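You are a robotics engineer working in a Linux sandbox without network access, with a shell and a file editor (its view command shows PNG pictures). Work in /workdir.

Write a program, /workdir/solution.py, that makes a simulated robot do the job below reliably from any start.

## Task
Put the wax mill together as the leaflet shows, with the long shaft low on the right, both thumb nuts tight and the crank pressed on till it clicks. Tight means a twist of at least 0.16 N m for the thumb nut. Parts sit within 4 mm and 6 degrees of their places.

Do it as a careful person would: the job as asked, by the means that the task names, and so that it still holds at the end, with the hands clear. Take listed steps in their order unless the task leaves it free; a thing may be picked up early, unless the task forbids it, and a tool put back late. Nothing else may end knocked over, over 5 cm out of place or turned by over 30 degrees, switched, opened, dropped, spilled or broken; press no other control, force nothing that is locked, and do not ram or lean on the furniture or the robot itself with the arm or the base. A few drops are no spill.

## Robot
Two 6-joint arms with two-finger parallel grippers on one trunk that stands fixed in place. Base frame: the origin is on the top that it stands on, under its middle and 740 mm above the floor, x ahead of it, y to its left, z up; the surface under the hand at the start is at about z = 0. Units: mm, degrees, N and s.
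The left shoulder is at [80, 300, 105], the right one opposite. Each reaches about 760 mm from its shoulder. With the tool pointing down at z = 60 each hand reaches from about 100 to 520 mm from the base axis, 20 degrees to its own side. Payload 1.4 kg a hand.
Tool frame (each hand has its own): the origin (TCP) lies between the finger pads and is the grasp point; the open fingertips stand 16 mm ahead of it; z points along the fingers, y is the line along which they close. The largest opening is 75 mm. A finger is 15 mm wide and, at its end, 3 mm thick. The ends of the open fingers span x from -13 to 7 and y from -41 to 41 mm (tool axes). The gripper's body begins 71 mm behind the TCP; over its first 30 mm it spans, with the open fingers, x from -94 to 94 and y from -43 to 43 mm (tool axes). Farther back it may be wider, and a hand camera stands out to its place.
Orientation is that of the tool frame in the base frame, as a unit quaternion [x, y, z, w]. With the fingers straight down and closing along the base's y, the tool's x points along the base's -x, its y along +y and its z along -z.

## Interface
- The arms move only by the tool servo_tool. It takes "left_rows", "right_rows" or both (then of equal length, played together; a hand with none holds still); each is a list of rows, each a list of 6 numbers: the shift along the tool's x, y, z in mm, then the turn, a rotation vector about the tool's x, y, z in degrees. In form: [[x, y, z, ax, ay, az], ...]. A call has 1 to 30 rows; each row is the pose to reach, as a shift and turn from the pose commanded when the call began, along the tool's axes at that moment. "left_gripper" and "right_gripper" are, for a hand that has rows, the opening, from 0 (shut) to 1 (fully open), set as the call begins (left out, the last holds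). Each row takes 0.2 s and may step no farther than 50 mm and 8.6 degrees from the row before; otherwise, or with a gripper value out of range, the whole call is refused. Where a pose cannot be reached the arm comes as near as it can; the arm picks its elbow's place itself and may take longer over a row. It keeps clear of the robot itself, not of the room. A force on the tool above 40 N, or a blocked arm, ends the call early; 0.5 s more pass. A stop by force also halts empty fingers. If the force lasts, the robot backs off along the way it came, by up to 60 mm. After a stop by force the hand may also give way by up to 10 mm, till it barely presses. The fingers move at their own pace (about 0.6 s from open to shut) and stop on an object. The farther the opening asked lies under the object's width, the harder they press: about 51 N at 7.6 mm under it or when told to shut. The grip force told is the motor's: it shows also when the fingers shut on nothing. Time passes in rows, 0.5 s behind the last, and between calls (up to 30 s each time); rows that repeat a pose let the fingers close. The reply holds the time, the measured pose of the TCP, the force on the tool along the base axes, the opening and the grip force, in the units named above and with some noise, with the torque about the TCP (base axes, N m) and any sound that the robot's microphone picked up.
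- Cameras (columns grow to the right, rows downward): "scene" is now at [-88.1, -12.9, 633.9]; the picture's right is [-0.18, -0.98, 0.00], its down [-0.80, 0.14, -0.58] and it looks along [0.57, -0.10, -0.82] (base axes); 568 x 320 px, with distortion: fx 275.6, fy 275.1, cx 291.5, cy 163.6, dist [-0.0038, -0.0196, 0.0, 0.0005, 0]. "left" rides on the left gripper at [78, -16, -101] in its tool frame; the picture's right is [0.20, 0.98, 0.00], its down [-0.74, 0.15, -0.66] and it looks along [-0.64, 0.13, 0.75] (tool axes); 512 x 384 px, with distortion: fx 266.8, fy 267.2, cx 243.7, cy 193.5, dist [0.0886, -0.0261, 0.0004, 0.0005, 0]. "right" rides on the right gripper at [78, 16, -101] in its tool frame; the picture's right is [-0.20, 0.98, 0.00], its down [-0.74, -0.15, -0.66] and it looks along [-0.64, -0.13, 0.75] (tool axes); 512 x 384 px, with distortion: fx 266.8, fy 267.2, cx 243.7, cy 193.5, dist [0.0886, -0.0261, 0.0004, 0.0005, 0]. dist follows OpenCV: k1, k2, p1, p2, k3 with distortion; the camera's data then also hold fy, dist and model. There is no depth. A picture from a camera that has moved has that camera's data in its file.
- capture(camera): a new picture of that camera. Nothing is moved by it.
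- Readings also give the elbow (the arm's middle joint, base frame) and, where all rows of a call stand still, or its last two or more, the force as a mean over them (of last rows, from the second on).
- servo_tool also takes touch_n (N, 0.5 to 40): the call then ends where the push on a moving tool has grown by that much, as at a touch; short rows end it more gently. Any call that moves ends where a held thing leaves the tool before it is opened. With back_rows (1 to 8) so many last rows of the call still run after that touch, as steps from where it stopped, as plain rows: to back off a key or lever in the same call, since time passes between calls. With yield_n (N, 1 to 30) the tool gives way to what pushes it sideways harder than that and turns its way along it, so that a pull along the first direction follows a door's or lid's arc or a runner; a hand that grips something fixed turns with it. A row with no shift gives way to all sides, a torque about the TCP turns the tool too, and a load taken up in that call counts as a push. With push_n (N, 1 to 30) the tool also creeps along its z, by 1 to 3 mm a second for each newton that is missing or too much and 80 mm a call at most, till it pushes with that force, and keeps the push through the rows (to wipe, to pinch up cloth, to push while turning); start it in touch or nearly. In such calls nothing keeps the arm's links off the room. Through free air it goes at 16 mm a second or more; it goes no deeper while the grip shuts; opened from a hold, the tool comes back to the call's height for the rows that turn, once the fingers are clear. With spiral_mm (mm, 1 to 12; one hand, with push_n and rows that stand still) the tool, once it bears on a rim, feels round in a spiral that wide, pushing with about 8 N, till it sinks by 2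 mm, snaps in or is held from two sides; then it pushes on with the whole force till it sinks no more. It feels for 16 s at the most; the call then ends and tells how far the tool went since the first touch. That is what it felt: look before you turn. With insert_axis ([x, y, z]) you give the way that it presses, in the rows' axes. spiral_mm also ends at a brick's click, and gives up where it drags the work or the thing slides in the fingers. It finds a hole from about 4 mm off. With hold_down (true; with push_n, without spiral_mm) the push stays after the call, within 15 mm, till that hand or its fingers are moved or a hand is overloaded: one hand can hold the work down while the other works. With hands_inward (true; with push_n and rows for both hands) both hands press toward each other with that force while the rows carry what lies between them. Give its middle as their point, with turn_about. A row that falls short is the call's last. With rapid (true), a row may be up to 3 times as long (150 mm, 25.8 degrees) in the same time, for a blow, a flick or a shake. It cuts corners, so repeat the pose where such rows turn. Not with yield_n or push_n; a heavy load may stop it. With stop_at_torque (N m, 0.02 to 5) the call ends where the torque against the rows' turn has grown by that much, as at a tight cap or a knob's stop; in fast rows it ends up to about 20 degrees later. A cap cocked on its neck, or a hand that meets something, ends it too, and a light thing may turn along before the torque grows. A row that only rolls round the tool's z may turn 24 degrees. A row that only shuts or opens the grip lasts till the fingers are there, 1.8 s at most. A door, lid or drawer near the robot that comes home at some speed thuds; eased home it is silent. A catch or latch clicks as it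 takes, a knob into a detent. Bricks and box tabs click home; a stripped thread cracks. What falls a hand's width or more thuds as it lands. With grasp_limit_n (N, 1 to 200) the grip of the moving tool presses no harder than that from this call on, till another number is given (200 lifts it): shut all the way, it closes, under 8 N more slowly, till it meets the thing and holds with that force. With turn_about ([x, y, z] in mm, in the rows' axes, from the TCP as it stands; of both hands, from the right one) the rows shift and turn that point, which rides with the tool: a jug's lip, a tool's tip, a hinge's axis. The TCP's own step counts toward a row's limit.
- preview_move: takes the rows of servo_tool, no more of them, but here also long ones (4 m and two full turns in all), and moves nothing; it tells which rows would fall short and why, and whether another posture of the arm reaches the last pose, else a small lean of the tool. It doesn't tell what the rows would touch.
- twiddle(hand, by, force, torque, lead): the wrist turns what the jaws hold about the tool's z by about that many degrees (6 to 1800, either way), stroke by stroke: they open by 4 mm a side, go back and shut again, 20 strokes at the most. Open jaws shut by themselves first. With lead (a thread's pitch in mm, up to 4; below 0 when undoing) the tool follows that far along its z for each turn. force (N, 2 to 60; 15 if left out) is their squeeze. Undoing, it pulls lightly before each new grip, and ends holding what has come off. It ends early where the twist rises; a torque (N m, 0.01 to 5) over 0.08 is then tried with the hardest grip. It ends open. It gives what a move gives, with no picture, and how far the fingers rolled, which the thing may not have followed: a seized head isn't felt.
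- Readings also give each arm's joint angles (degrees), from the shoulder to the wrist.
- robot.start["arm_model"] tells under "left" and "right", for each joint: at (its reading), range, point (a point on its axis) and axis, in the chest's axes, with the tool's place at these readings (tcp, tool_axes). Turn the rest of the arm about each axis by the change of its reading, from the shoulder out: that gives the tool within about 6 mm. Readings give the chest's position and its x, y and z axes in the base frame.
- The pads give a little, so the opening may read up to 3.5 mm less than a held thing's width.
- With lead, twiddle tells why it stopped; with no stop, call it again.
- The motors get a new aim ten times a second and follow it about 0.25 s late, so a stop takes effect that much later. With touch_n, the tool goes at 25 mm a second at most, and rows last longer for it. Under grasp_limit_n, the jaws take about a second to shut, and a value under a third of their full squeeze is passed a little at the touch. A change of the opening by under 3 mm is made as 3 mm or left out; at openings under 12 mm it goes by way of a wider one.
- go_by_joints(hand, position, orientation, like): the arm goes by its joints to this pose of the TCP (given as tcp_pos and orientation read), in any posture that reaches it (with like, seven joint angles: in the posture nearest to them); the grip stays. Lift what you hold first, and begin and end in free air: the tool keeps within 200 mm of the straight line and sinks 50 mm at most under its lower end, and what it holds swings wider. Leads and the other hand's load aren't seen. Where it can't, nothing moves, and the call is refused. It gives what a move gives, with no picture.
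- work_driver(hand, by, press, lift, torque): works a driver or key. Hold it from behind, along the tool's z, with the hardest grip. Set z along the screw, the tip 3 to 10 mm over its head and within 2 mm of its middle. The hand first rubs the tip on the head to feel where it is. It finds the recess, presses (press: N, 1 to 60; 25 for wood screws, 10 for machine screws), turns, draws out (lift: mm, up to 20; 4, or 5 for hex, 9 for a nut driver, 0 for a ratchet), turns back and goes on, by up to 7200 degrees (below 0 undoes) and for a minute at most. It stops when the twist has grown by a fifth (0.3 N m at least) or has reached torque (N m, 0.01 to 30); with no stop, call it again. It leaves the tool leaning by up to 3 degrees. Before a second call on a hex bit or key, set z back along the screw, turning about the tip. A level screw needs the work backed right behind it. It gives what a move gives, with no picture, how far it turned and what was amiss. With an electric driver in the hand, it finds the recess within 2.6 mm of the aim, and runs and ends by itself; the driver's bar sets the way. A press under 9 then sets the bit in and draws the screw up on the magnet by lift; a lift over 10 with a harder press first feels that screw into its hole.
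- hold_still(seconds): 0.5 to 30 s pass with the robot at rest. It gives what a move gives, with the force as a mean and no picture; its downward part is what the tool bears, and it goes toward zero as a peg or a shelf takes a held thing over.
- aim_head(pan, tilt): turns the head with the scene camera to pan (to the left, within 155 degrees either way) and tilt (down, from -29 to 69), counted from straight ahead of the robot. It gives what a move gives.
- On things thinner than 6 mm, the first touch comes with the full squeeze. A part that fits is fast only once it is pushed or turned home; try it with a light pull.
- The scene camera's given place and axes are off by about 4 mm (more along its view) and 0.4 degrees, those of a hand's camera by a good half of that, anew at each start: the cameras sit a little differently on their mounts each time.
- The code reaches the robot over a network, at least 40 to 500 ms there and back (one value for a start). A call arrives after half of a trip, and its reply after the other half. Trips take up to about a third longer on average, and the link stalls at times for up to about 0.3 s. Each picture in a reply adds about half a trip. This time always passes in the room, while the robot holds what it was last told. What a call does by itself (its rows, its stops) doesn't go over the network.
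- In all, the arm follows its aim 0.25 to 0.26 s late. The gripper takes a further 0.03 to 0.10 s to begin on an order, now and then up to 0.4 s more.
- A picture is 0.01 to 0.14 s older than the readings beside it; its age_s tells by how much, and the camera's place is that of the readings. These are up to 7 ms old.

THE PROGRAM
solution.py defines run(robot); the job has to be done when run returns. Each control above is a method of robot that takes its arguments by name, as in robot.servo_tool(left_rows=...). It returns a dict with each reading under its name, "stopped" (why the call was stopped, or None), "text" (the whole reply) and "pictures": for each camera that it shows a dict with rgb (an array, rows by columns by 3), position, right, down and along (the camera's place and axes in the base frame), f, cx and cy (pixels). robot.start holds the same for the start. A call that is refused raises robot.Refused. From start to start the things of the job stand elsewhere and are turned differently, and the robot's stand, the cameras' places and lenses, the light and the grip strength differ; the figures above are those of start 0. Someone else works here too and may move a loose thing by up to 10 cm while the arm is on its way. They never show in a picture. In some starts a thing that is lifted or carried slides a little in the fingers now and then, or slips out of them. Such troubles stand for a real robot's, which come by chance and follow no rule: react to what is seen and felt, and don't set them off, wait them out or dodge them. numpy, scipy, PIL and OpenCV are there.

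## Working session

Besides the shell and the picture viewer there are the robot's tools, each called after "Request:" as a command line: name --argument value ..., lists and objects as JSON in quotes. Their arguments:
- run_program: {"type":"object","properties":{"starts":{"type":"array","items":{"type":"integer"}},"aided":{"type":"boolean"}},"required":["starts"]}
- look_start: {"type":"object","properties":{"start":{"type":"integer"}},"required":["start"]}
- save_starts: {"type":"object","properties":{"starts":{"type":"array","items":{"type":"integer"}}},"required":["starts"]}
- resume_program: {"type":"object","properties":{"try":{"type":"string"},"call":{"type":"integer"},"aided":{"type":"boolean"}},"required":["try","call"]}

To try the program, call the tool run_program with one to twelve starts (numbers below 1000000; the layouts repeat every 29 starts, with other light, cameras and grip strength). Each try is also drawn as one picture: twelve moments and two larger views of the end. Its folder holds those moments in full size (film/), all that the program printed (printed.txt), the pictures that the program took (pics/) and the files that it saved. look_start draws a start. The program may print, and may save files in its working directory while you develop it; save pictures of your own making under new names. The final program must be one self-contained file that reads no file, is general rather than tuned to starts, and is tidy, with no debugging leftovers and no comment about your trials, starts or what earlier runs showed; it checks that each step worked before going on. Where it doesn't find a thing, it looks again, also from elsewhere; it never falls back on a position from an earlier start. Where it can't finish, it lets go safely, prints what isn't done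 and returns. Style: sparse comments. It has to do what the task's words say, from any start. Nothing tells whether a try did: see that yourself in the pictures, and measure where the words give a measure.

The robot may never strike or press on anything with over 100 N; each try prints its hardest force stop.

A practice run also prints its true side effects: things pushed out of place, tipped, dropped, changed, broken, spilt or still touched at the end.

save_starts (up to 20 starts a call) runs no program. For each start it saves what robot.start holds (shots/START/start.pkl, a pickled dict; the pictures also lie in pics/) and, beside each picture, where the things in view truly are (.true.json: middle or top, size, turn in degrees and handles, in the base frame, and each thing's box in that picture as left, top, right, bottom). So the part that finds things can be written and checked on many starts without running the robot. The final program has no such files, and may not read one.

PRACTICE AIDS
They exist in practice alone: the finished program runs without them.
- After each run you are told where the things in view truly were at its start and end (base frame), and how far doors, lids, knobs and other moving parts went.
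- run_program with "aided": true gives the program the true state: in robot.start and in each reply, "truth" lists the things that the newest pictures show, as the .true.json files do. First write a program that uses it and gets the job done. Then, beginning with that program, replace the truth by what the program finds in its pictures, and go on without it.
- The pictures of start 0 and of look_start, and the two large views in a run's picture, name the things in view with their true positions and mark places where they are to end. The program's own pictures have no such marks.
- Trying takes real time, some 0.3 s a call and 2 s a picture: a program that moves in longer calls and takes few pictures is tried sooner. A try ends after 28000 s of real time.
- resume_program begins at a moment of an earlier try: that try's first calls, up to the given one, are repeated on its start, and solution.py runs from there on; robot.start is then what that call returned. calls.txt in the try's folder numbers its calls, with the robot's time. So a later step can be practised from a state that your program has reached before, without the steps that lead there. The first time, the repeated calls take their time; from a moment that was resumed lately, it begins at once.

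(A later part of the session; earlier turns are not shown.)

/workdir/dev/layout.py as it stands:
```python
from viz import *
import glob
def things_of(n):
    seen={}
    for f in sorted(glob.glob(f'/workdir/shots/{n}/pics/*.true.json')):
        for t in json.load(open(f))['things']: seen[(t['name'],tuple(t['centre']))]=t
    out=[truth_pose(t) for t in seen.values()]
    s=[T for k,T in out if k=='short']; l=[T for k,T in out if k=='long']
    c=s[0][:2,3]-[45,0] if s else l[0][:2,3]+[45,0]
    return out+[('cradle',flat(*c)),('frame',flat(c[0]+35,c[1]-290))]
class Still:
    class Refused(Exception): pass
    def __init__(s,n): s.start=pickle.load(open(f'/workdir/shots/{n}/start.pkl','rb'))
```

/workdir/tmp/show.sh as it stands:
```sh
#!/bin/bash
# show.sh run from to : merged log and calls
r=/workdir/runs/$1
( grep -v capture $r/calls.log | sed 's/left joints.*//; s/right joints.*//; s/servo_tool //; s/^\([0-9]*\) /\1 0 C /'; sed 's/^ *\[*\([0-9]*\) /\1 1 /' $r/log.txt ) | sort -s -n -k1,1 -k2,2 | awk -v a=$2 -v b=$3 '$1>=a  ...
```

```bash
cd /workdir; bash tmp/show.sh 019_start0 664 718 "track\|frame\|bridge" | cut -c1-150; for r in runs/019_*; do echo $r $(grep -c "crank" $r/log.txt) ; grep "plan crank\|did not click" $r/log.txt | cut -c1-110; grep -i "snap\|click" $r/calls.log | cut -c1-200; done
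```

```text
665  1470s] held crank at [ 1.9 -111.6 91. ] miss [ 0.1 0. -0.3] TRUE [ 19. -149. 113.] yaw -1.0 tilt 90 err [ 4. 0.2 -0. ]
666  C 1474.6 right_rows=1 | [385.6, -212.0, 126.4] F[-2.5, -1.9, -3.7] M[0.06, -0.07, 0.09] o24.5 g51
668  1475s] held crank at [ 0.6 -112.6 90.4] miss [-0. 0. 0.] TRUE [ 18. -149. 113.] yaw -1.0 tilt 90 err [ 4. -0.7 -0.6]
668  1475s] CHECKPOINT at_crank1
669  C 1479.7 right_rows=4 | [384.7, -207.2, 125.9] F[-0.9, -1.3, -2.0] M[0.0, 0.03, 0.02] o24.5 g51
671  1480s] held crank at [ -0.4 -108.1 89.7] miss [-0.1 0. 0.3] TRUE [ 17. -145. 112.] yaw 0.0 tilt 90 err [ 4.1 -0. -0.3]
672  C 1484.7 right_rows=3 | [385.5, -202.7, 126.1] F[-0.9, -0.9, -1.4] M[-0.06, -0.03, -0.03] o24.5 g51
674  1485s] held crank at [ 0.8 -103.6 89.6] miss [-0.4 0. 0. ] TRUE [ 18. -140. 112.] yaw 0.0 tilt 90 err [ 4. -0.6 -0.2]
675  C 1490.1 right_rows=5 | [385.3, -195.4, 127.0] F[-1.3, -3.8, -1.9] M[0.04, -0.01, 0.32] o24.5 g51
677  1490s] held crank at [ 1.2 -96.9 89.7] miss [-1.1 0. -0.5] TRUE [ 18. -134. 112.] yaw 0.0 tilt 89 err [4. 0.3 0.4]
678  C 1494.8 right_rows=2 | [385.2, -195.0, 126.2] F[-2.2, -2.1, -2.8] M[-0.05, -0.02, 0.17] o24.5 g51
680  1495s] held crank at [ 0.6 -96. 89.7] miss [-0.4 0. -0.3] TRUE [ 18. -133. 112.] yaw -1.0 tilt 90 err [ 3.6 -0. -0.1]
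681  C 1500.1 right_rows=3 | [385.5, -194.0, 126.1] F[-0.7, -4.4, 0.7] M[-0.02, 0.09, 0.27] o24.5 g51
683  1500s] held crank at [ 1.1 -95.5 89.5] miss [-0.5 0. -0.2] TRUE [ 18. -132. 112.] yaw 0.0 tilt 90 err [ 4.1 -0.4 -0.1]
684  C 1505.2 right_rows=3 | [385.5, -192.5, 126.0] F[-1.0, -6.4, 4.2] M[-0.14, 0.35, 0.36] o24.5 g50
686  1505s] held crank at [ 0.9 -94.5 89.7] miss [-0.3 0. 0.4] TRUE [ 18. -132. 112.] yaw 0.0 tilt 90 err [ 4.3 0.7 -0.1]
687  C 1510.2 right_rows=3 | [385.5, -192.1, 126.1] F[-4.3, -9.2, 1.6] M[-0.03, 0.24, 0.47] o24.5 g51
689  1510s] held crank at [ 1.3 -94.5 89.7] miss [-0.4 0. 0.3] TRUE [ 19. -131. 112.] yaw 0.0 tilt 90 err [ 3.6 -0.3 -0.1]
690  C 1515.0 right_rows=3 | [385.4, -191.6, 126.4] F[-2.9, -9.9, 0.5] M[-0.11, 0.07, 0.52] o24.5 g51
692  1515s] held crank at [ 1.4 -94.5 89.5] miss [-0.5 0. 0.2] TRUE [ 19. -131. 112.] yaw 0.0 tilt 90 err [ 3.6 -0.3 -0.1]
693  C 1520.0 right_rows=3 | [385.1, -191.3, 126.3] F[-1.2, -9.8, 5.4] M[0.06, 0.29, 0.73] o24.7 g51
695  1520s] held crank at [ 1.7 -94.6 89.5] miss [-0.5 0. 0.2] TRUE [ 19. -131. 112.] yaw 0.0 tilt 90 err [ 3.7 -0.5 -0.1]
696  C 1525.0 right_rows=3 | [384.4, -191.1, 126.8] F[-2.1, -11.3, 2.3] M[-0.11, 0.11, 0.49] o24.7 g51
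698  1525s] held crank at [ 1.3 -94.5 89.6] miss [-0.6 0. 0.2] TRUE [ 18. -131. 112.] yaw 0.0 tilt 90 err [ 4.3 -0.3 0.1]
699  C 1529.8 right_rows=3 | [384.3, -190.7, 126.9] F[-4.0, -14.8, 2.5] M[-0.03, 0.11, 0.74] o24.7 g51
701  1530s] held crank at [ 1.4 -94.4 89.5] miss [-0.6 0. 0.2] TRUE [ 18. -131. 112.] yaw 0.0 tilt 90 err [ 4.4 -0.2 0.1]
702  C 1534.5 right_rows=3 | [383.6, -190.5, 127.1] F[-4.8, -20.6, 3.3] M[0.97, -0.19, 1.85] o24.7 g51
704  1534s] held crank at [ 1.4 -94.7 89.5] miss [-0.5 0. -0.2] TRUE [ 18. -132. 112.] yaw 0.0 tilt 90 err [4. 0.3 0.2]
705  C 1540.0 right_rows=3 | [382.8, -190.2, 126.0] F[-6.7, -24.1, 5.8] M[1.15, -0.2, 2.01] o24.7 g50
707  1540s] held crank at [ 1.1 -94.4 89.9] miss [-0.1 0. -0.2] TRUE [ 17. -132. 113.] yaw -1.0 tilt 90 err [ 4.4 0.5 -0.5]
708  C 1545.2 right_rows=3 | [381.8, -190.0, 125.4] F[-4.2, -25.2, 9.5] M[1.16, 0.48, 1.94] o24.7 g51
710  1545s] held crank at [ 0.9 -94.5 90.1] miss [-0. 0. -0.5] TRUE [ 17. -132. 113.] yaw -1.0 tilt 91 err [ 3.9 0.2 -0.2]
711  C 1550.5 right_rows=3 | [380.7, -189.8, 125.6] F[-10.2, -34.8, 9.0] M[2.45, -0.34, 3.22] o24.7 g51
713  1550s] held crank at [ 0.6 -94.9 90.3] miss [-0. 0. -0.8] TRUE [ 16. -132. 113.] yaw -2.0 tilt 91 err [ 4. -0.3 0.2]
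714  C 1556.2 right_rows=3 | [380.9, -195.2, 129.0] F[-7.6, -7.3, 7.1] M[0.5, 0.3, 0.73] o24.7 g51 stopped in row 2 (right hand): the force on the too
716  1556s] held crank at [ 0.6 -96.4 90.6] miss [-0.2 0. -1.6] TRUE [ 16. -133. 113.] yaw -2.0 tilt 90 err [ 3.3 -1. 0.9]
717  C 1561.2 right_rows=1 | [380.9, -195.1, 129.1] F[-9.0, -8.9, 6.8] M[0.86, -0.02, 1.02] o24.7 g51
717  1561s] TROUBLE the crank did not click ['press_on']
718  C 1563.0 right_rows=4 | [382.3, -231.2, 116.1] F[0.6, 0.3, -0.5] M[-0.03, 0.07, -0.1] o24.5 g51
718  1563s] plan crank right w 26 pad [ 57.9 -43.2 1.2] z [-0.01, 0.28, -0.96] hop [ 412.4 -251.2]
runs/019_start0 173
[643 1420s] plan crank right w 26 pad [ 57.7 -42.4   0.9] z [0.0, 0.42, -0.91] final c4.7
[652 1444s] plan crank right w 26 pad [ 57.9 -42.8   0.3] z [0.0, 0.43, -0.91] final c4.7
[717 1561s] TROUBLE the crank did not click ['press_on']
[718 1563s] plan crank right w 26 pad [ 57.9 -43.2   1.2] z [-0.01, 0.28, -0.96] hop [ 412.4 -251.2]
[725 1583s] plan crank right w 26 pad [ 57.7 -50.4   0.9] z [0.0, 0.42, -0.91] final c3.3
[733 1596s] plan crank right w 26 pad [ 57.9 -51.6   0.7] z [0.01, 0.42, -0.91] final c3.3
[792 1696s] TROUBLE the crank did not click ['press_on']
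[793 1698s] plan crank right w 26 pad [ 57.9 -52.1   1.3] z [0.0, 0.34, -0.94] hop [ 447.4 -251.2]
[800 1715s] plan crank right w 26 pad [ 57.7 -42.6   0.8] z [0.0, 0.64, -0.77] final c4.0
[808 1726s] plan crank right w 26 pad [ 57.8 -42.    1.5] z [-0.0, 0.64, -0.76] final c4.0
864 1819.7 servo_tool right_rows=3 | [397.6, -186.9, 112.1] F[-1.7, -25.4, 4.4] M[1.15, 0.21, 1.92] o25.5 g51 heard: snap
runs/019_start1 2
runs/019_start12 4
runs/019_start17 3
runs/019_start19 4
runs/019_start2 162
[569 1163s] plan crank right w 26 pad [ 57.7 -42.4   0.9] z [0.0, 0.42, -0.91] final c4.7
[578 1184s] plan crank right w 26 pad [ 57.8 -44.1  -0.6] z [-0.01, 0.42, -0.91] final c4.7
[649 1292s] TROUBLE the crank did not click ['press_on']
[650 1294s] plan crank right w 26 pad [ 57.8 -44.5   0.1] z [0.02, 0.31, -0.95] hop [ 358.  -131.3]
[657 1311s] plan crank right w 26 pad [ 57.7 -50.4   0.9] z [0.0, 0.42, -0.91] final c3.3
[665 1326s] plan crank right w 26 pad [ 57.8 -51.3  -1.2] z [0.0, 0.42, -0.91] final c3.3
[724 1428s] TROUBLE the crank did not click ['press_on']
[725 1429s] plan crank right w 26 pad [ 57.7 -51.7  -0.9] z [0.01, 0.36, -0.93] hop [ 393.  -131.3]
[732 1444s] plan crank right w 26 pad [ 57.7 -42.6   0.8] z [0.0, 0.64, -0.77] final c2.7
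[740 1459s] plan crank right w 26 pad [ 57.7 -43.5   1.9] z [0.01, 0.65, -0.76] final c2.7
787 1535.8 servo_tool right_rows=3 | [404.5, -83.9, 88.2] F[-0.9, -19.9, 8.5] M[0.38, 0.41, 0.86] o24.8 g54 heard: snap
runs/019_start3 290
[641 1521s] plan crank right w 6 pad [ 28.7 -21.    2.7] z [0.42, 0.0, -0.91] hop [ 358.  -271.3]
[650 1544s] plan crank right w 6 pad [ 27.8 -20.4   3. ] z [0.43, -0.0, -0.9] hop [ 358.  -271.3]
[656 1559s] plan crank right w 26 pad [ 57.7 -42.4   0.9] z [0.0, 0.42, -0.91] final c4.7
[664 1576s] plan crank right w 26 pad [ 57.8 -42.8   0.5] z [0.01, 0.41, -0.91] final c4.7
[720 1663s] TROUBLE the crank did not click ['press_on']
[721 1665s] plan crank right w 26 pad [ 57.8 -43.2   1.1] z [0.02, 0.31, -0.95] hop [ 412.4 -251.2]
[728 1683s] plan crank right w 26 pad [ 57.7 -42.4   0.9] z [0.0, 0.42, -0.91] final c4.7
[736 1693s] plan crank right w 26 pad [ 57.8 -42.8   1.4] z [0.0, 0.42, -0.91] final c4.7
[798 1784s] TROUBLE the crank did not click ['press_on']
[799 1786s] plan crank right w 26 pad [ 57.8 -42.8   2.1] z [0.01, 0.3, -0.95] hop [ 412.4 -251.2]
[806 1804s] plan crank right w 26 pad [ 57.7 -42.4   0.9] z [0.0, 0.42, -0.91] final c4.7
[814 1814s] plan crank right w 26 pad [ 57.8 -42.1   1. ] z [0.0, 0.42, -0.91] final c4.7
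[891 1921s] TROUBLE the crank did not click ['press_on']
[892 1923s] plan crank right w 26 pad [ 57.7 -41.2   5.3] z [0.02, 0.27, -0.96] hop [ 412.4 -251.2]
[902 1944s] plan crank right w 26 pad [ 57.7 -42.4   0.9] z [0.0, 0.42, -0.91] final c4.7
[910 1957s] plan crank right w 26 pad [ 57.8 -42.    1.3] z [0.0, 0.42, -0.91] final c3.3
[969 2039s] TROUBLE the crank did not click ['press_on']
[970 2040s] plan crank right w 26 pad [ 57.8 -42.4   1.6] z [0.01, 0.4, -0.92] hop [ 447.4 -251.2]
[977 2057s] plan crank right w 26 pad [ 57.7 -42.6   0.8] z [0.0, 0.64, -0.77] final c4.0
[985 2067s] plan crank right w 26 pad [ 57.8 -42.1   2.2] z [0.01, 0.64, -0.77] final c4.0
[1038 2154s] TROUBLE the crank did not click ['press_on']
[1039 2156s] plan crank right w 26 pad [ 57.7 -41.7   1.2] z [0.1, 0.5, -0.86] hop [ 447.4 -251.2]
[1046 2173s] plan crank right w 26 pad [ 57.7 -42.7   0.7] z [0.0, 0.71, -0.71] final c3.0
[1053 2182s] plan crank right w 26 pad [ 57.7 -42.9   3.2] z [0.0, 0.71, -0.7] final c3.0
runs/019_start4 250
[532 1043s] plan crank right w 26 pad [ 57.7 -50.3   0.9] z [0.0, 0.34, -0.94] final c5.0
[541 1060s] plan crank right w 26 pad [ 58.  -50.    0.9] z [0.0, 0.33, -0.94] final c5.0
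[588 1125s] TROUBLE the crank did not click ['press_on']
[589 1126s] plan crank right w 26 pad [ 58.1 -50.    1. ] z [0.0, 0.31, -0.95] hop [ 412.4 -251.2]
[596 1144s] plan crank right w 26 pad [ 57.7 -42.4   0.9] z [0.0, 0.42, -0.91] final c4.7
[604 1157s] plan crank right w 26 pad [ 58.1 -44.    0.3] z [0.0, 0.42, -0.91] final c3.3
[654 1229s] TROUBLE the crank did not click ['press_on']
[655 1231s] plan crank right w 26 pad [ 58.1 -44.4   0.5] z [0.01, 0.4, -0.92] hop [ 412.4 -251.2]
[662 1249s] plan crank right w 26 pad [ 57.7 -42.5   0.9] z [0.0, 0.5, -0.87] final c3.3
[670 1267s] plan crank right w 26 pad [ 58.  -42.    1.2] z [0.01, 0.5, -0.86] final c3.3
[729 1364s] TROUBLE the crank did not click ['press_on']
[730 1366s] plan crank right w 26 pad [ 58.  -42.2   1.5] z [0.04, 0.42, -0.91] hop [ 447.4 -251.2]
[744 1395s] plan crank right w 26 pad [ 57.7 -50.5   0.9] z [0.0, 0.5, -0.87] final c4.3
[752 1418s] plan crank right w 26 pad [ 57.9 -50.2   0.7] z [0.01, 0.5, -0.87] final c4.3
[805 1502s] TROUBLE the crank did not click ['press_on']
[806 1504s] plan crank right w 26 pad [ 57.9 -50.4   0.5] z [0.04, 0.4, -0.91] hop [ 447.4 -251.2]
[813 1521s] plan crank right w 26 pad [ 57.7 -42.7   0.7] z [0.0, 0.71, -0.71] final c5.0
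[821 1536s] plan crank right w 26 pad [ 57.9 -41.9   1.3] z [0.0, 0.71, -0.7] final c5.0
883 1630.8 servo_tool right_rows=3 | [372.3, -180.9, 144.9] F[-3.6, -20.7, 6.9] M[-0.83, 0.47, 0.59] o26.0 g51 heard: snap
runs/019_start5 115
[560 1338s] plan crank right w 26 pad [ 57.7 -42.4   0.9] z [0.0, 0.42, -0.91] final c4.7
[569 1366s] plan crank right w 26 pad [ 57.9 -41.8  -0.7] z [0.0, 0.41, -0.91] final c4.7
[628 1485s] TROUBLE the crank did not click ['press_on']
[629 1487s] plan crank right w 26 pad [ 57.9 -42.2   0. ] z [0.02, 0.32, -0.95] hop [ 358.  -131.3]
[636 1506s] plan crank right w 26 pad [ 57.7 -42.4   0.9] z [0.0, 0.42, -0.91] final c4.7
[644 1526s] plan crank right w 26 pad [ 58.  -42.2   1.6] z [0.01, 0.42, -0.91] final c4.7
[700 1636s] TROUBLE the crank did not click ['press_on']
[701 1637s] plan crank right w 26 pad [ 57.8 -42.5   2.4] z [0.03, 0.29, -0.96] hop [ 358.  -131.3]
[708 1655s] plan crank right w 26 pad [ 57.7 -42.4   0.9] z [0.0, 0.42, -0.91] final c4.7
[716 1671s] plan crank right w 26 pad [ 57.9 -42.2   0.7] z [0.0, 0.42, -0.91] final c4.7
runs/019_start7 288
[624 1390s] plan crank right w 26 pad [ 57.7 -42.4   0.9] z [0.0, 0.42, -0.91] final c5.0
[633 1421s] plan crank right w 26 pad [ 57.7 -41.9  -0.7] z [-0.0, 0.42, -0.91] final c5.0
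[683 1518s] TROUBLE the crank did not click ['press_on']
[684 1519s] plan crank right w 26 pad [ 57.8 -42.1  -0.5] z [0.02, 0.37, -0.93] hop [ 358.  -131.3]
[691 1538s] plan crank right w 26 pad [ 57.7 -42.4   0.9] z [0.0, 0.42, -0.91] final c5.0
[699 1557s] plan crank right w 26 pad [ 57.8 -42.6  -0.1] z [0.0, 0.42, -0.91] final c5.0
[749 1652s] TROUBLE the crank did not click ['press_on']
[750 1654s] plan crank right w 26 pad [ 57.8 -43.1   0.3] z [0.03, 0.35, -0.93] hop [ 358.  -131.3]
[757 1671s] plan crank right w 26 pad [ 57.7 -42.4   0.9] z [0.0, 0.42, -0.91] final c5.0
[765 1687s] plan crank right w 26 pad [ 57.8 -42.    0.8] z [0.0, 0.43, -0.9] final c4.7
[821 1787s] TROUBLE the crank did not click ['press_on']
[822 1789s] plan crank right w 26 pad [ 57.7 -42.5   1.6] z [0.04, 0.34, -0.94] hop [ 358.  -131.3]
[832 1811s] plan crank right w 26 pad [ 57.7 -42.4   0.9] z [0.0, 0.42, -0.91] final c5.0
[840 1832s] plan crank right w 26 pad [ 57.8 -42.3   0.5] z [0.0, 0.42, -0.91] final c4.7
[899 1932s] TROUBLE the crank did not click ['press_on']
[900 1934s] plan crank right w 26 pad [ 57.7 -42.6   1.2] z [0.03, 0.33, -0.94] hop [ 358.  -131.3]
[907 1950s] plan crank right w 26 pad [ 57.7 -42.4   0.9] z [0.0, 0.42, -0.91] final c5.0
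[915 1966s] plan crank right w 26 pad [ 57.8 -42.7   0.6] z [0.0, 0.42, -0.91] final c3.3
[971 2058s] TROUBLE the crank did not click ['press_on']
[972 2060s] plan crank right w 26 pad [ 57.8 -43.1   0.8] z [0.01, 0.4, -0.91] hop [ 393.  -131.3]
[979 2077s] plan crank right w 26 pad [ 57.7 -42.6   0.8] z [0.0, 0.57, -0.82] final c2.7
[987 2092s] plan crank right w 26 pad [ 57.7 -42.1   1.6] z [0.0, 0.58, -0.82] final c2.7
runs/019_start8 6
runs/019_start9 232
[591 1112s] plan crank right w 26 pad [ 57.7 -42.4   0.9] z [0.0, 0.42, -0.91] final c4.7
[600 1130s] plan crank right w 26 pad [ 58.1 -41.2   1.5] z [0.0, 0.42, -0.91] final c4.7
[662 1208s] TROUBLE the crank did not click ['press_on']
[663 1210s] plan crank right w 26 pad [ 58.1 -41.4   2.4] z [0.01, 0.32, -0.95] hop [ 412.4 -251.2]
[670 1227s] plan crank right w 26 pad [ 57.7 -50.4   0.9] z [0.0, 0.42, -0.91] final c3.3
[678 1239s] plan crank right w 26 pad [ 58.  -50.2   0.9] z [0.0, 0.43, -0.9] final c3.3
[740 1333s] TROUBLE the crank did not click ['press_on']
[741 1334s] plan crank right w 26 pad [ 58.  -50.4   1.1] z [0.02, 0.36, -0.93] hop [ 447.4 -251.2]
[748 1352s] plan crank right w 26 pad [ 57.7 -42.6   0.8] z [0.0, 0.64, -0.77] final c4.0
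[755 1361s] plan crank right w 26 pad [ 58.  -42.8   2.2] z [-0.0, 0.65, -0.76] final c4.0
[814 1452s] TROUBLE the crank did not click ['press_on']
[815 1454s] plan crank right w 26 pad [ 57.9 -43.1   1.6] z [0.06, 0.49, -0.87] hop [ 447.4 -251.2]
[836 1500s] plan crank right w 6 pad [ 29.2 -21.   -2.9] z [0.26, 0.0, 0.97] hop [ 342.4 -273.9]
[844 1518s] plan crank right w 6 pad [ 29.7 -20.4  -3. ] z [0.26, 0.0, 0.97] hop [ 342.4 -273.9]
[850 1534s] plan crank right w 26 pad [ 57.7 -42.3  -0.9] z [-0.0, 0.34, 0.94] final c2.3
[858 1551s] plan crank right w 26 pad [ 57.6 -42.7  -0.3] z [0.0, 0.34, 0.94] final c2.3
911 1624.4 servo_tool right_rows=3 | [289.2, -180.5, 80.0] F[2.7, -14.0, -3.2] M[0.23, 0.25, -0.55] o24.4 g55 heard: snap
```

```bash
cd /workdir; cat tmp/ovs.py | head -30; cat tmp/near.py; ls runs/019_start0/ov | sed -n '/071[0-3]/p'; ls runs/019_start0 runs/021_start30; ./py tmp/near.py 019_start0:712 019_start0:700 019_start0:863
```

```text
# ovs.py cols scale run:n ...
from viz import *
import glob
cols=int(sys.argv[1]); sc=float(sys.argv[2]); ims=[]
for a in sys.argv[3:]:
    run,ns=a.split(':')
    for n in ns.split(','):
        d=pickle.load(open(glob.glob('/workdir/runs/%s/ov/%04d.pkl'%(run if '_' in run else '015_start'+run,int(n)))[0],'rb')); v=View(d['pic'])
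        it=[(SHAPES[k],T) for k,T in d['items']]
        ims.append(overlay(v,[(s,T,[o for o in it if o[1] is not T]) for s,T in it],sc,run[-2:]+':'+n+d['label'][:60]))
mont(ims,cols,'/workdir/tmp/a.png')
from harness import *
import sys
def nearest(W,arm,k=3):
    X,room=hand_points(arm,arm.opening); tool=arm.true(); q=arm.joints(); links=forward(arm.base,q)[1]
    P=np.r_[X,apply(inv(tool)@links[1],skin(LINKS[1],20)),apply(inv(tool)@links[2],skin(LINKS[2],15))]; Y=apply(tool,P); out=[]
    for t in W.things:
        if t.hand is arm: continue
        d=t.shape.distance(apply(inv(W.place(t)),Y)); left=np.ones(len(d),bool)
        for _ in range(k):
            i=np.argmin(np.where(left,d,99))
            if left[i] and d[i]<15: out.append('%s %.1f tool%s mill%s'%(t.kind,d[i],P[i].round(),apply(inv(W.frame.T),Y[i]).round()))
            left&=norm(P-P[i],axis=1)>30
    return out
if __name__=='__main__':
  for a in sys.argv[1:]:
    run,ns=a.split(':')
    for n in ns.split(','):
        W,v,d=replay(run,int(n))
        arm=([a for a in W.arms if a.load] or [v.eye])[0]
        print(n,arm.hand,arm.force,arm.torque,*nearest(W,arm),sep='\n     ')
0710.pkl
0712.pkl
0713.pkl
runs/019_start0:
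calls.log
calls.txt
ck_0.pkl
ck_1.pkl
ck_2.pkl
ck_3.pkl
ck_4.pkl
ck_5.pkl
ck_6.pkl
ck_7.pkl
ck_8.pkl
ck_9.pkl
ck_at_block-1.pkl
ck_at_block1.pkl
ck_at_board1.pkl
ck_at_bridge1.pkl
ck_at_crank1.pkl
ck_at_long1.pkl
ck_at_nut-1.pkl
ck_at_nut1.pkl
ck_at_short1.pkl
ck_at_trough1.pkl
film
film.png
log.txt
ov
pics
printed.txt
solution.py

runs/021_start30:
calls.txt
film
film.png
pics
printed.txt
solution.py
712
     right
     [-10.2 -34.8   9. ]
     [ 2.5 -0.3  3.2]
     frame 3.4 tool[-74.  32. -49.] mill[-43. -81. 159.]
     frame 11.2 tool[-74. -16. -51.] mill[-15. -83. 198.]
     block 11.0 tool[-56.  15. -40.] mill[-22. -96. 163.]
     block 14.2 tool[-54. -15. -38.] mill[ -2. -98. 186.]
     nut 0.1 tool[-74. -16. -51.] mill[-15. -83. 198.]
     nut 5.9 tool[-93.  16. -56.] mill[-43. -65. 180.]
     nut 12.1 tool[-62.  16. -57.] mill[-37. -95. 174.]
     bridge -0.2 tool[-74.  16. -51.] mill[-35. -82. 173.]
     bridge 11.1 tool[-60. -15. -44.] mill[ -7. -94. 190.]
700
     right
     [ -4.  -14.8   2.5]
     [-0.   0.1  0.7]
     frame 4.7 tool[-80.  22. -51.] mill[-40. -80. 169.]
     frame 11.1 tool[-80. -16. -51.] mill[-17. -80. 199.]
     block 12.8 tool[-60.  15. -44.] mill[-26. -96. 166.]
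     nut 1.1 tool[-80. -16. -51.] mill[-17. -80. 199.]
     nut 5.9 tool[-93.  16. -56.] mill[-44. -69. 180.]
     bridge 1.0 tool[-74.  16. -51.] mill[-35. -86. 173.]
     bridge 11.7 tool[-60. -15. -44.] mill[ -7. -97. 190.]
863
     right
     [ -1.1 -17.7   6.8]
     [-0.2  0.5  0.8]
     frame 12.8 tool[-96.  22. -56.] mill[-22. -87. 196.]
     block 12.8 tool[-80.  33. -51.] mill[-24. -98. 179.]
     nut 1.6 tool[-96.  22. -56.] mill[-22. -87. 196.]
     bridge 5.2 tool[-93.  37. -53.] mill[-32. -88. 184.]
```

```bash
cd /workdir; head -5 runs/021_start30/calls.txt | cut -c1-200; sed -n '30,60p' runs/021_start30/calls.txt | cut -c1-140; cat runs/021_start30/printed.txt; ls runs/021_start30/pics | wc -l; ls -la --time-style=full-iso runs/021_start30/pics | awk '{print $7,$9}' | sed -n '4~80p'; cat tmp/dry.py
```

```text
1 2.8 s servo_tool
2 5.5 s servo_tool
3 6.8 s aim_head
4 6.9 s capture
5 21.8 s servo_tool
30 94.5 s servo_tool
31 95.6 s servo_tool
32 97.0 s servo_tool
33 101.6 s servo_tool
34 101.7 s capture
35 105.6 s servo_tool
36 105.8 s capture
37 107.4 s servo_tool
38 108.4 s servo_tool
39 109.5 s servo_tool
40 109.6 s capture
41 113.0 s servo_tool
42 114.6 s capture
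43 116.2 s servo_tool
44 116.4 s capture
45 120.6 s servo_tool
46 120.7 s capture
47 124.5 s servo_tool
48 130.9 s servo_tool
49 131.1 s capture
50 134.1 s servo_tool
51 135.0 s servo_tool
52 136.1 s servo_tool
53 137.5 s servo_tool
54 144.6 s servo_tool
55 149.0 s servo_tool
56 149.1 s capture
57 156.7 s servo_tool
58 156.9 s capture
59 158.8 s servo_tool
60 159.9 s servo_tool
Trying again: the trough is no longer held as it was.
Trying again: the nut has slid in the fingers.
Trying again: the crank did not click.
Trying again: the crank did not click.
Trying again: the crank did not click.
The mill is assembled.
802
00:00:00.000000000 000_left.json
00:00:00.000000000 119_left.json
00:00:00.000000000 198_left.json
00:00:00.000000000 279_left.json
00:00:00.000000000 373_right.json
00:00:00.000000000 531_right.json
00:00:00.000000000 637_right.json
00:00:00.000000000 711_right.json
00:00:00.000000000 784_right.json
00:00:00.000000000 858_left.json
00:00:00.000000000 938_right.json
from layout import *
import os; os.chdir(os.environ.get('DRY','/workdir/tmp/dry'))
from harness import *
import harness
class Fake:
    class Refused(Exception): pass
    def __init__(s,n):
        s.start=pickle.load(open(f'/workdir/shots/{n}/start.pkl','rb')); s.st=dict(s.start,stopped=None,text=''); s.w=0; s.strokes=0; s.truth=None
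        s.T={h:pose(s.st[h+'_tcp_pos'],Rotation.from_quat(s.st[h+'_orientation']).as_matrix()) for h in HANDS}
    def servo_tool(s,**k):
        s.st=dict(s.st,stopped=None,text=''); s.st['time_s']+=.8
        for h in HANDS:
            if h+'_rows' in k:
                R=[np.eye(4)]+[twist(np.array(r)) for r in k[h+'_rows']]
                for a,b in zip(R,R[1:]):
                    d=untwist(inv(a)@b); assert norm(d[:3])<=50 and norm(d[3:])<=8.6
                s.T[h]=s.T[h]@R[-1]; s.st['time_s']+=.2*len(k[h+'_rows'])
                s.st[h+'_tcp_pos']=s.T[h][:3,3]; s.st[h+'_orientation']=Rotation.from_matrix(s.T[h][:3,:3]).as_quat()
            if h+'_gripper' in k: s.st[h+'_opening']=k[h+'_gripper']*75 or s.w
        if 'stop_at_torque' in k:
            s.strokes+=1
            if s.strokes%5>2:
                s.st['stopped']='torque'; s.st['text']='stopped torque'; h=[h for h in HANDS if h+'_rows' in k][0]
                s.T[h]=s.T[h]@inv(R[-1])@R[2]; s.st[h+'_tcp_pos']=s.T[h][:3,3]; s.st[h+'_orientation']=Rotation.from_matrix(s.T[h][:3,:3]).as_quat()
        return s.st
    def __getattr__(s,n): return lambda **k:s.st
def dry(base):
  class Dry(base):
    verbose=False
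    def shot(s,e,p): return None
    def match(s,*a): return dict(share=0)
    def checkpoint(s,*a,**k): pass
    def flush(s,*a): pass
    def scan(s,v): pass
    def observe(s,*a): return True
    def track(s,v,t,*a,**k):
        if t.placed and not t.hand and t.kind not in('nut','crank'): t.T=s.frame.T@seat(t.kind,s.side)
        return [True]*len(v)
    def confirm(s,*a): pass
    def caught(s,t): return True
    def close_on(s,arm,thing,turn,grasp): s.robot.robot.w=grasp.width; return super().close_on(arm,thing,turn,grasp)
    def nudge(s,t,ap,adv):
        r=super().nudge(t,ap,min(adv,s.shortfall(t,ap)))
        if t.kind=='crank' and s.shortfall(t,ap)<1: s.clicks+=1
        return r
    def start_nut(s,t,ap): super().start_nut(t,ap); t.T=shifted(t.T,-3*EZ)
    def search(s,kind):
        if not s.things:
            for k,T in things_of(n): s.lay(Thing(k,T),T,1,1)
            for a in s.arms: s.park(a)
        if kind in s.missing(): T=flat(420+45*len(s.of_kind(kind)),-520 if kind=='nut' else 450); s.lay(Thing(kind,T),T,1,1); print('made up',kind)
  return Dry
if __name__=='__main__':
  for n in eval(sys.argv[1]):
    if os.path.exists('log.txt'): os.remove('log.txt')
    t0=time.time(); print('start',n); main(Fake(n),cls=dry(Dev)); print('%.0f s'%(time.time()-t0))
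```

```bash
cd /workdir; ls runs/021_start30/pics | grep png | head -40 | tr '\n' ' '; cat > tmp/m2.py <<'E'
import sys,cv2,glob,numpy as np
cols=int(sys.argv[1]); sc=float(sys.argv[2]); ims=[]
for a in sys.argv[3:]:
    run,ns=a.split(':')
    for n in ns.split(','):
        for p in sorted(glob.glob('/workdir/runs/%s/pics/%03d_*.png'%(run,int(n)))):
            im=cv2.resize(cv2.imread(p),(int(512*sc),int(384*sc)),interpolation=cv2.INTER_AREA); cv2.putText(im,p.split('/')[-1][:-4],(3,14),0,.5,(0,0,255),1); ims.append(im)
while len(ims)%cols: ims.append(ims[0]*0)
cv2.imwrite('/workdir/tmp/a.png',np.vstack([np.hstack(ims[i:i+cols]) for i in range(0,len(ims),cols)]))
E
./py tmp/m2.py 3 0.8 021_start30:36,40,42,44,46,49
```

```text
000_left.png 000_right.png 000_scene.png 005_scene.png 008_left.png 011_left.png 013_left.png 017_right.png 020_right.png 022_right.png 025_right.png 027_right.png 032_right.png 036_right.png 044_right.png 046_right.png 051_right.png 053_right.png 056_right.png 058_right.png 063_right.png 071_left.png 074_left.png 078_left.png 080_left.png 083_left.png 085_left.png 087_left.png 089_left.png 092_left.png 096_left.png 099_left.png 101_left.png 105_left.png 109_left.png 110_right.png 112_left.png 113_right.png 116_left.png 117_right.png 
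```

View /workdir/tmp/a.png

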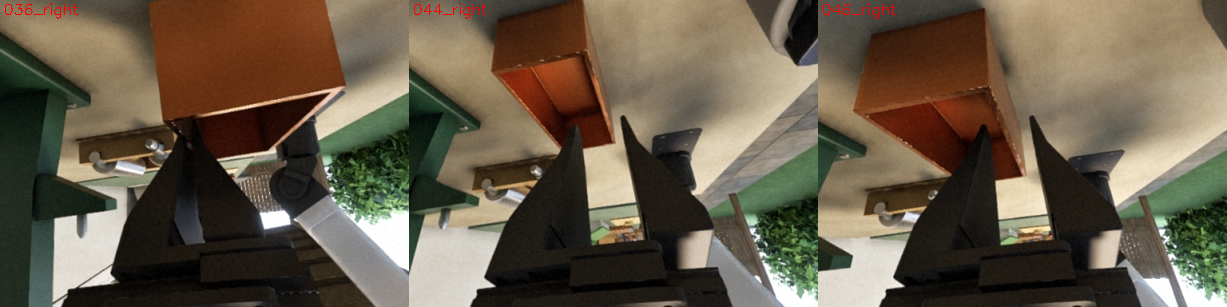

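```bash
cd /workdir; ./py tmp/m2.py 4 0.6 021_start30:25,27,32,51,53,56,58,63,71,74,78,80,83,85,87,89
```

```text
(no output)
```

View /workdir/tmp/a.png

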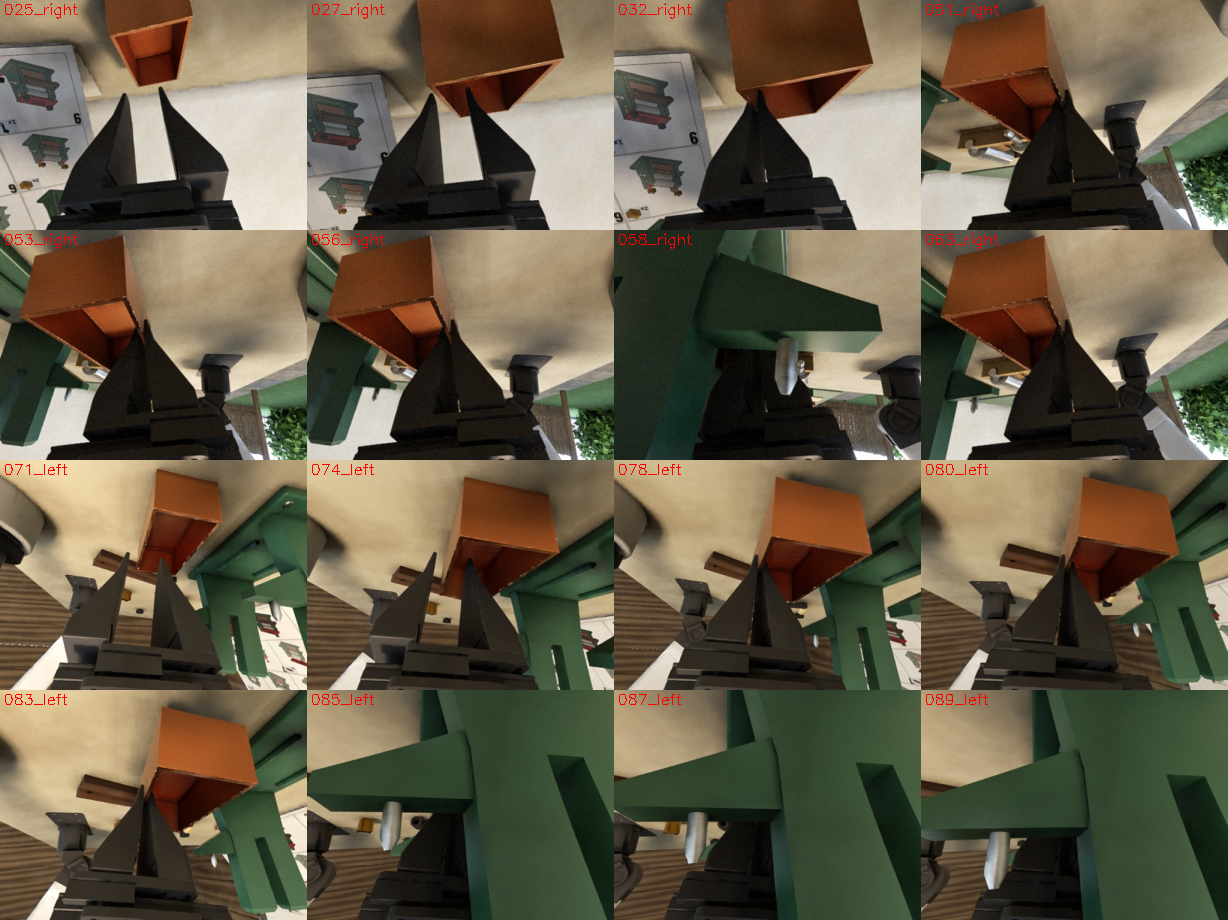

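```bash
cd /workdir; n=$(ls runs/021_start30/pics | grep png | sed 's/_.*//' | awk '$1>=255 && $1<=400' | sed -n '1~2p' | head -36 | tr '\n' ',' | sed 's/,$//'); ./py tmp/m2.py 6 0.42 021_start30:$n
```

```text
(no output)
```

View /workdir/tmp/a.png

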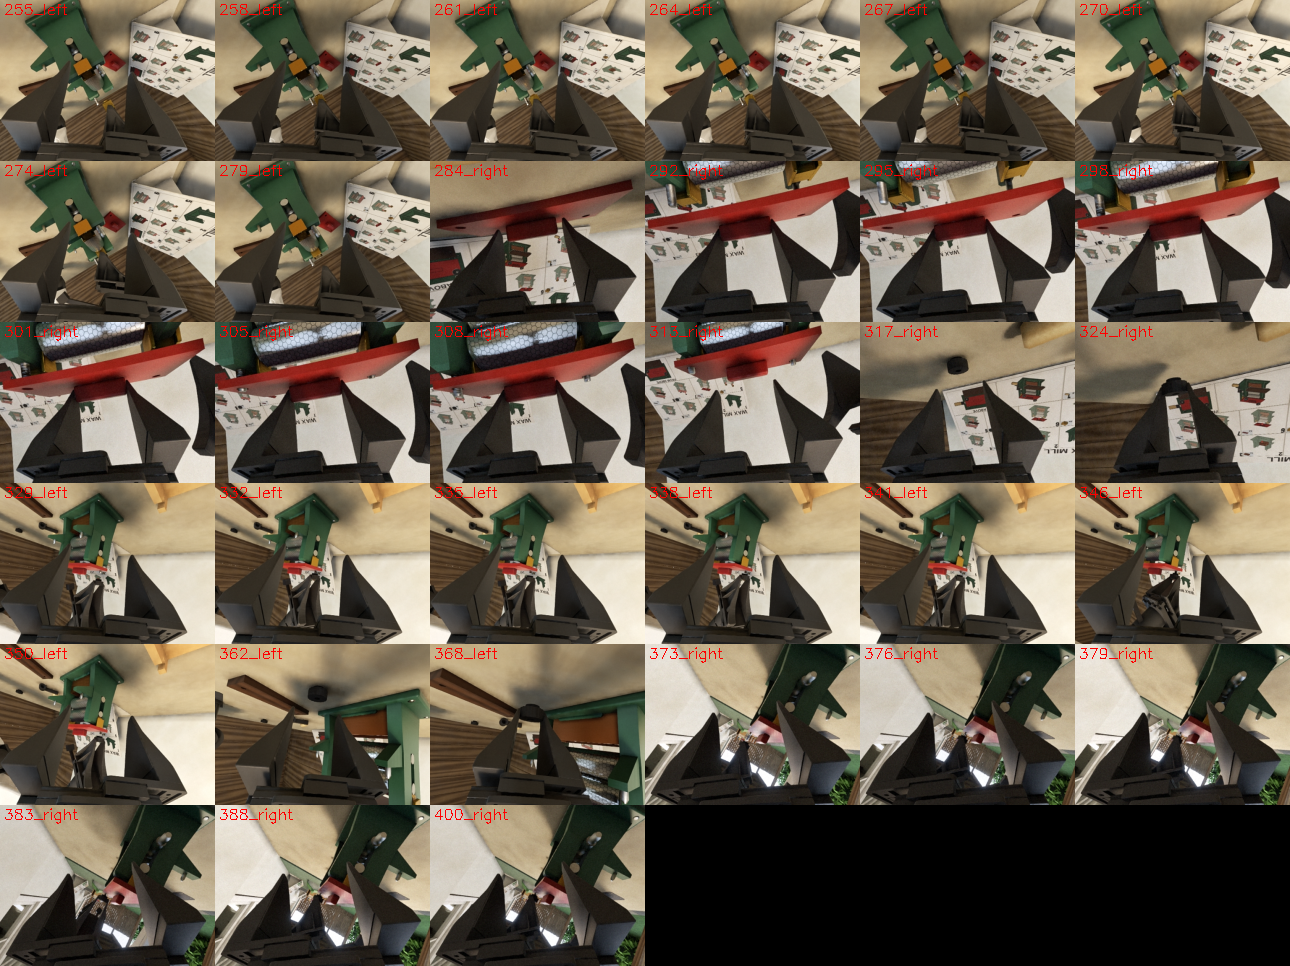

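```bash
cd /workdir; n=$(ls runs/021_start30/pics | grep right.png | sed 's/_.*//' | awk '$1>=324 && $1<=360' | tr '\n' ',' | sed 's/,$//'); echo $n; sed -i 's/im=cv2.resize(cv2.imread(p),/im=cv2.imread(p); im=im[40:280,100:420] if len(sys.argv[2])>4 else im; im=np.uint8(255*(im\/255)**(.6 if len(sys.argv[2])>4 else 1)); im=cv2.resize(im,/' tmp/m2.py; ./py tmp/m2.py 4 0.620 021_start30:$n; sed -n '325,356p' runs/021_start30/calls.txt | tr '\n' ';'
```

```text
324,328,331,334,337,340,345,349,354
325 580.5 s servo_tool;326 580.6 s capture;327 582.2 s servo_tool;328 583.8 s servo_tool;329 584.9 s servo_tool;330 585.0 s capture;331 592.3 s servo_tool;332 597.2 s servo_tool;333 597.3 s capture;334 597.6 s capture;335 600.6 s servo_tool;336 600.7 s capture;337 600.9 s capture;338 603.6 s servo_tool;339 603.7 s capture;340 604.0 s capture;341 607.2 s servo_tool;342 610.6 s servo_tool;343 610.8 s capture;344 611.0 s capture;345 613.8 s servo_tool;346 614.8 s servo_tool;347 618.9 s servo_tool;348 619.1 s capture;349 619.3 s capture;350 622.2 s servo_tool;351 625.5 s servo_tool;352 629.5 s servo_tool;353 631.4 s servo_tool;354 634.7 s servo_tool;355 638.7 s servo_tool;356 640.6 s servo_tool;
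```

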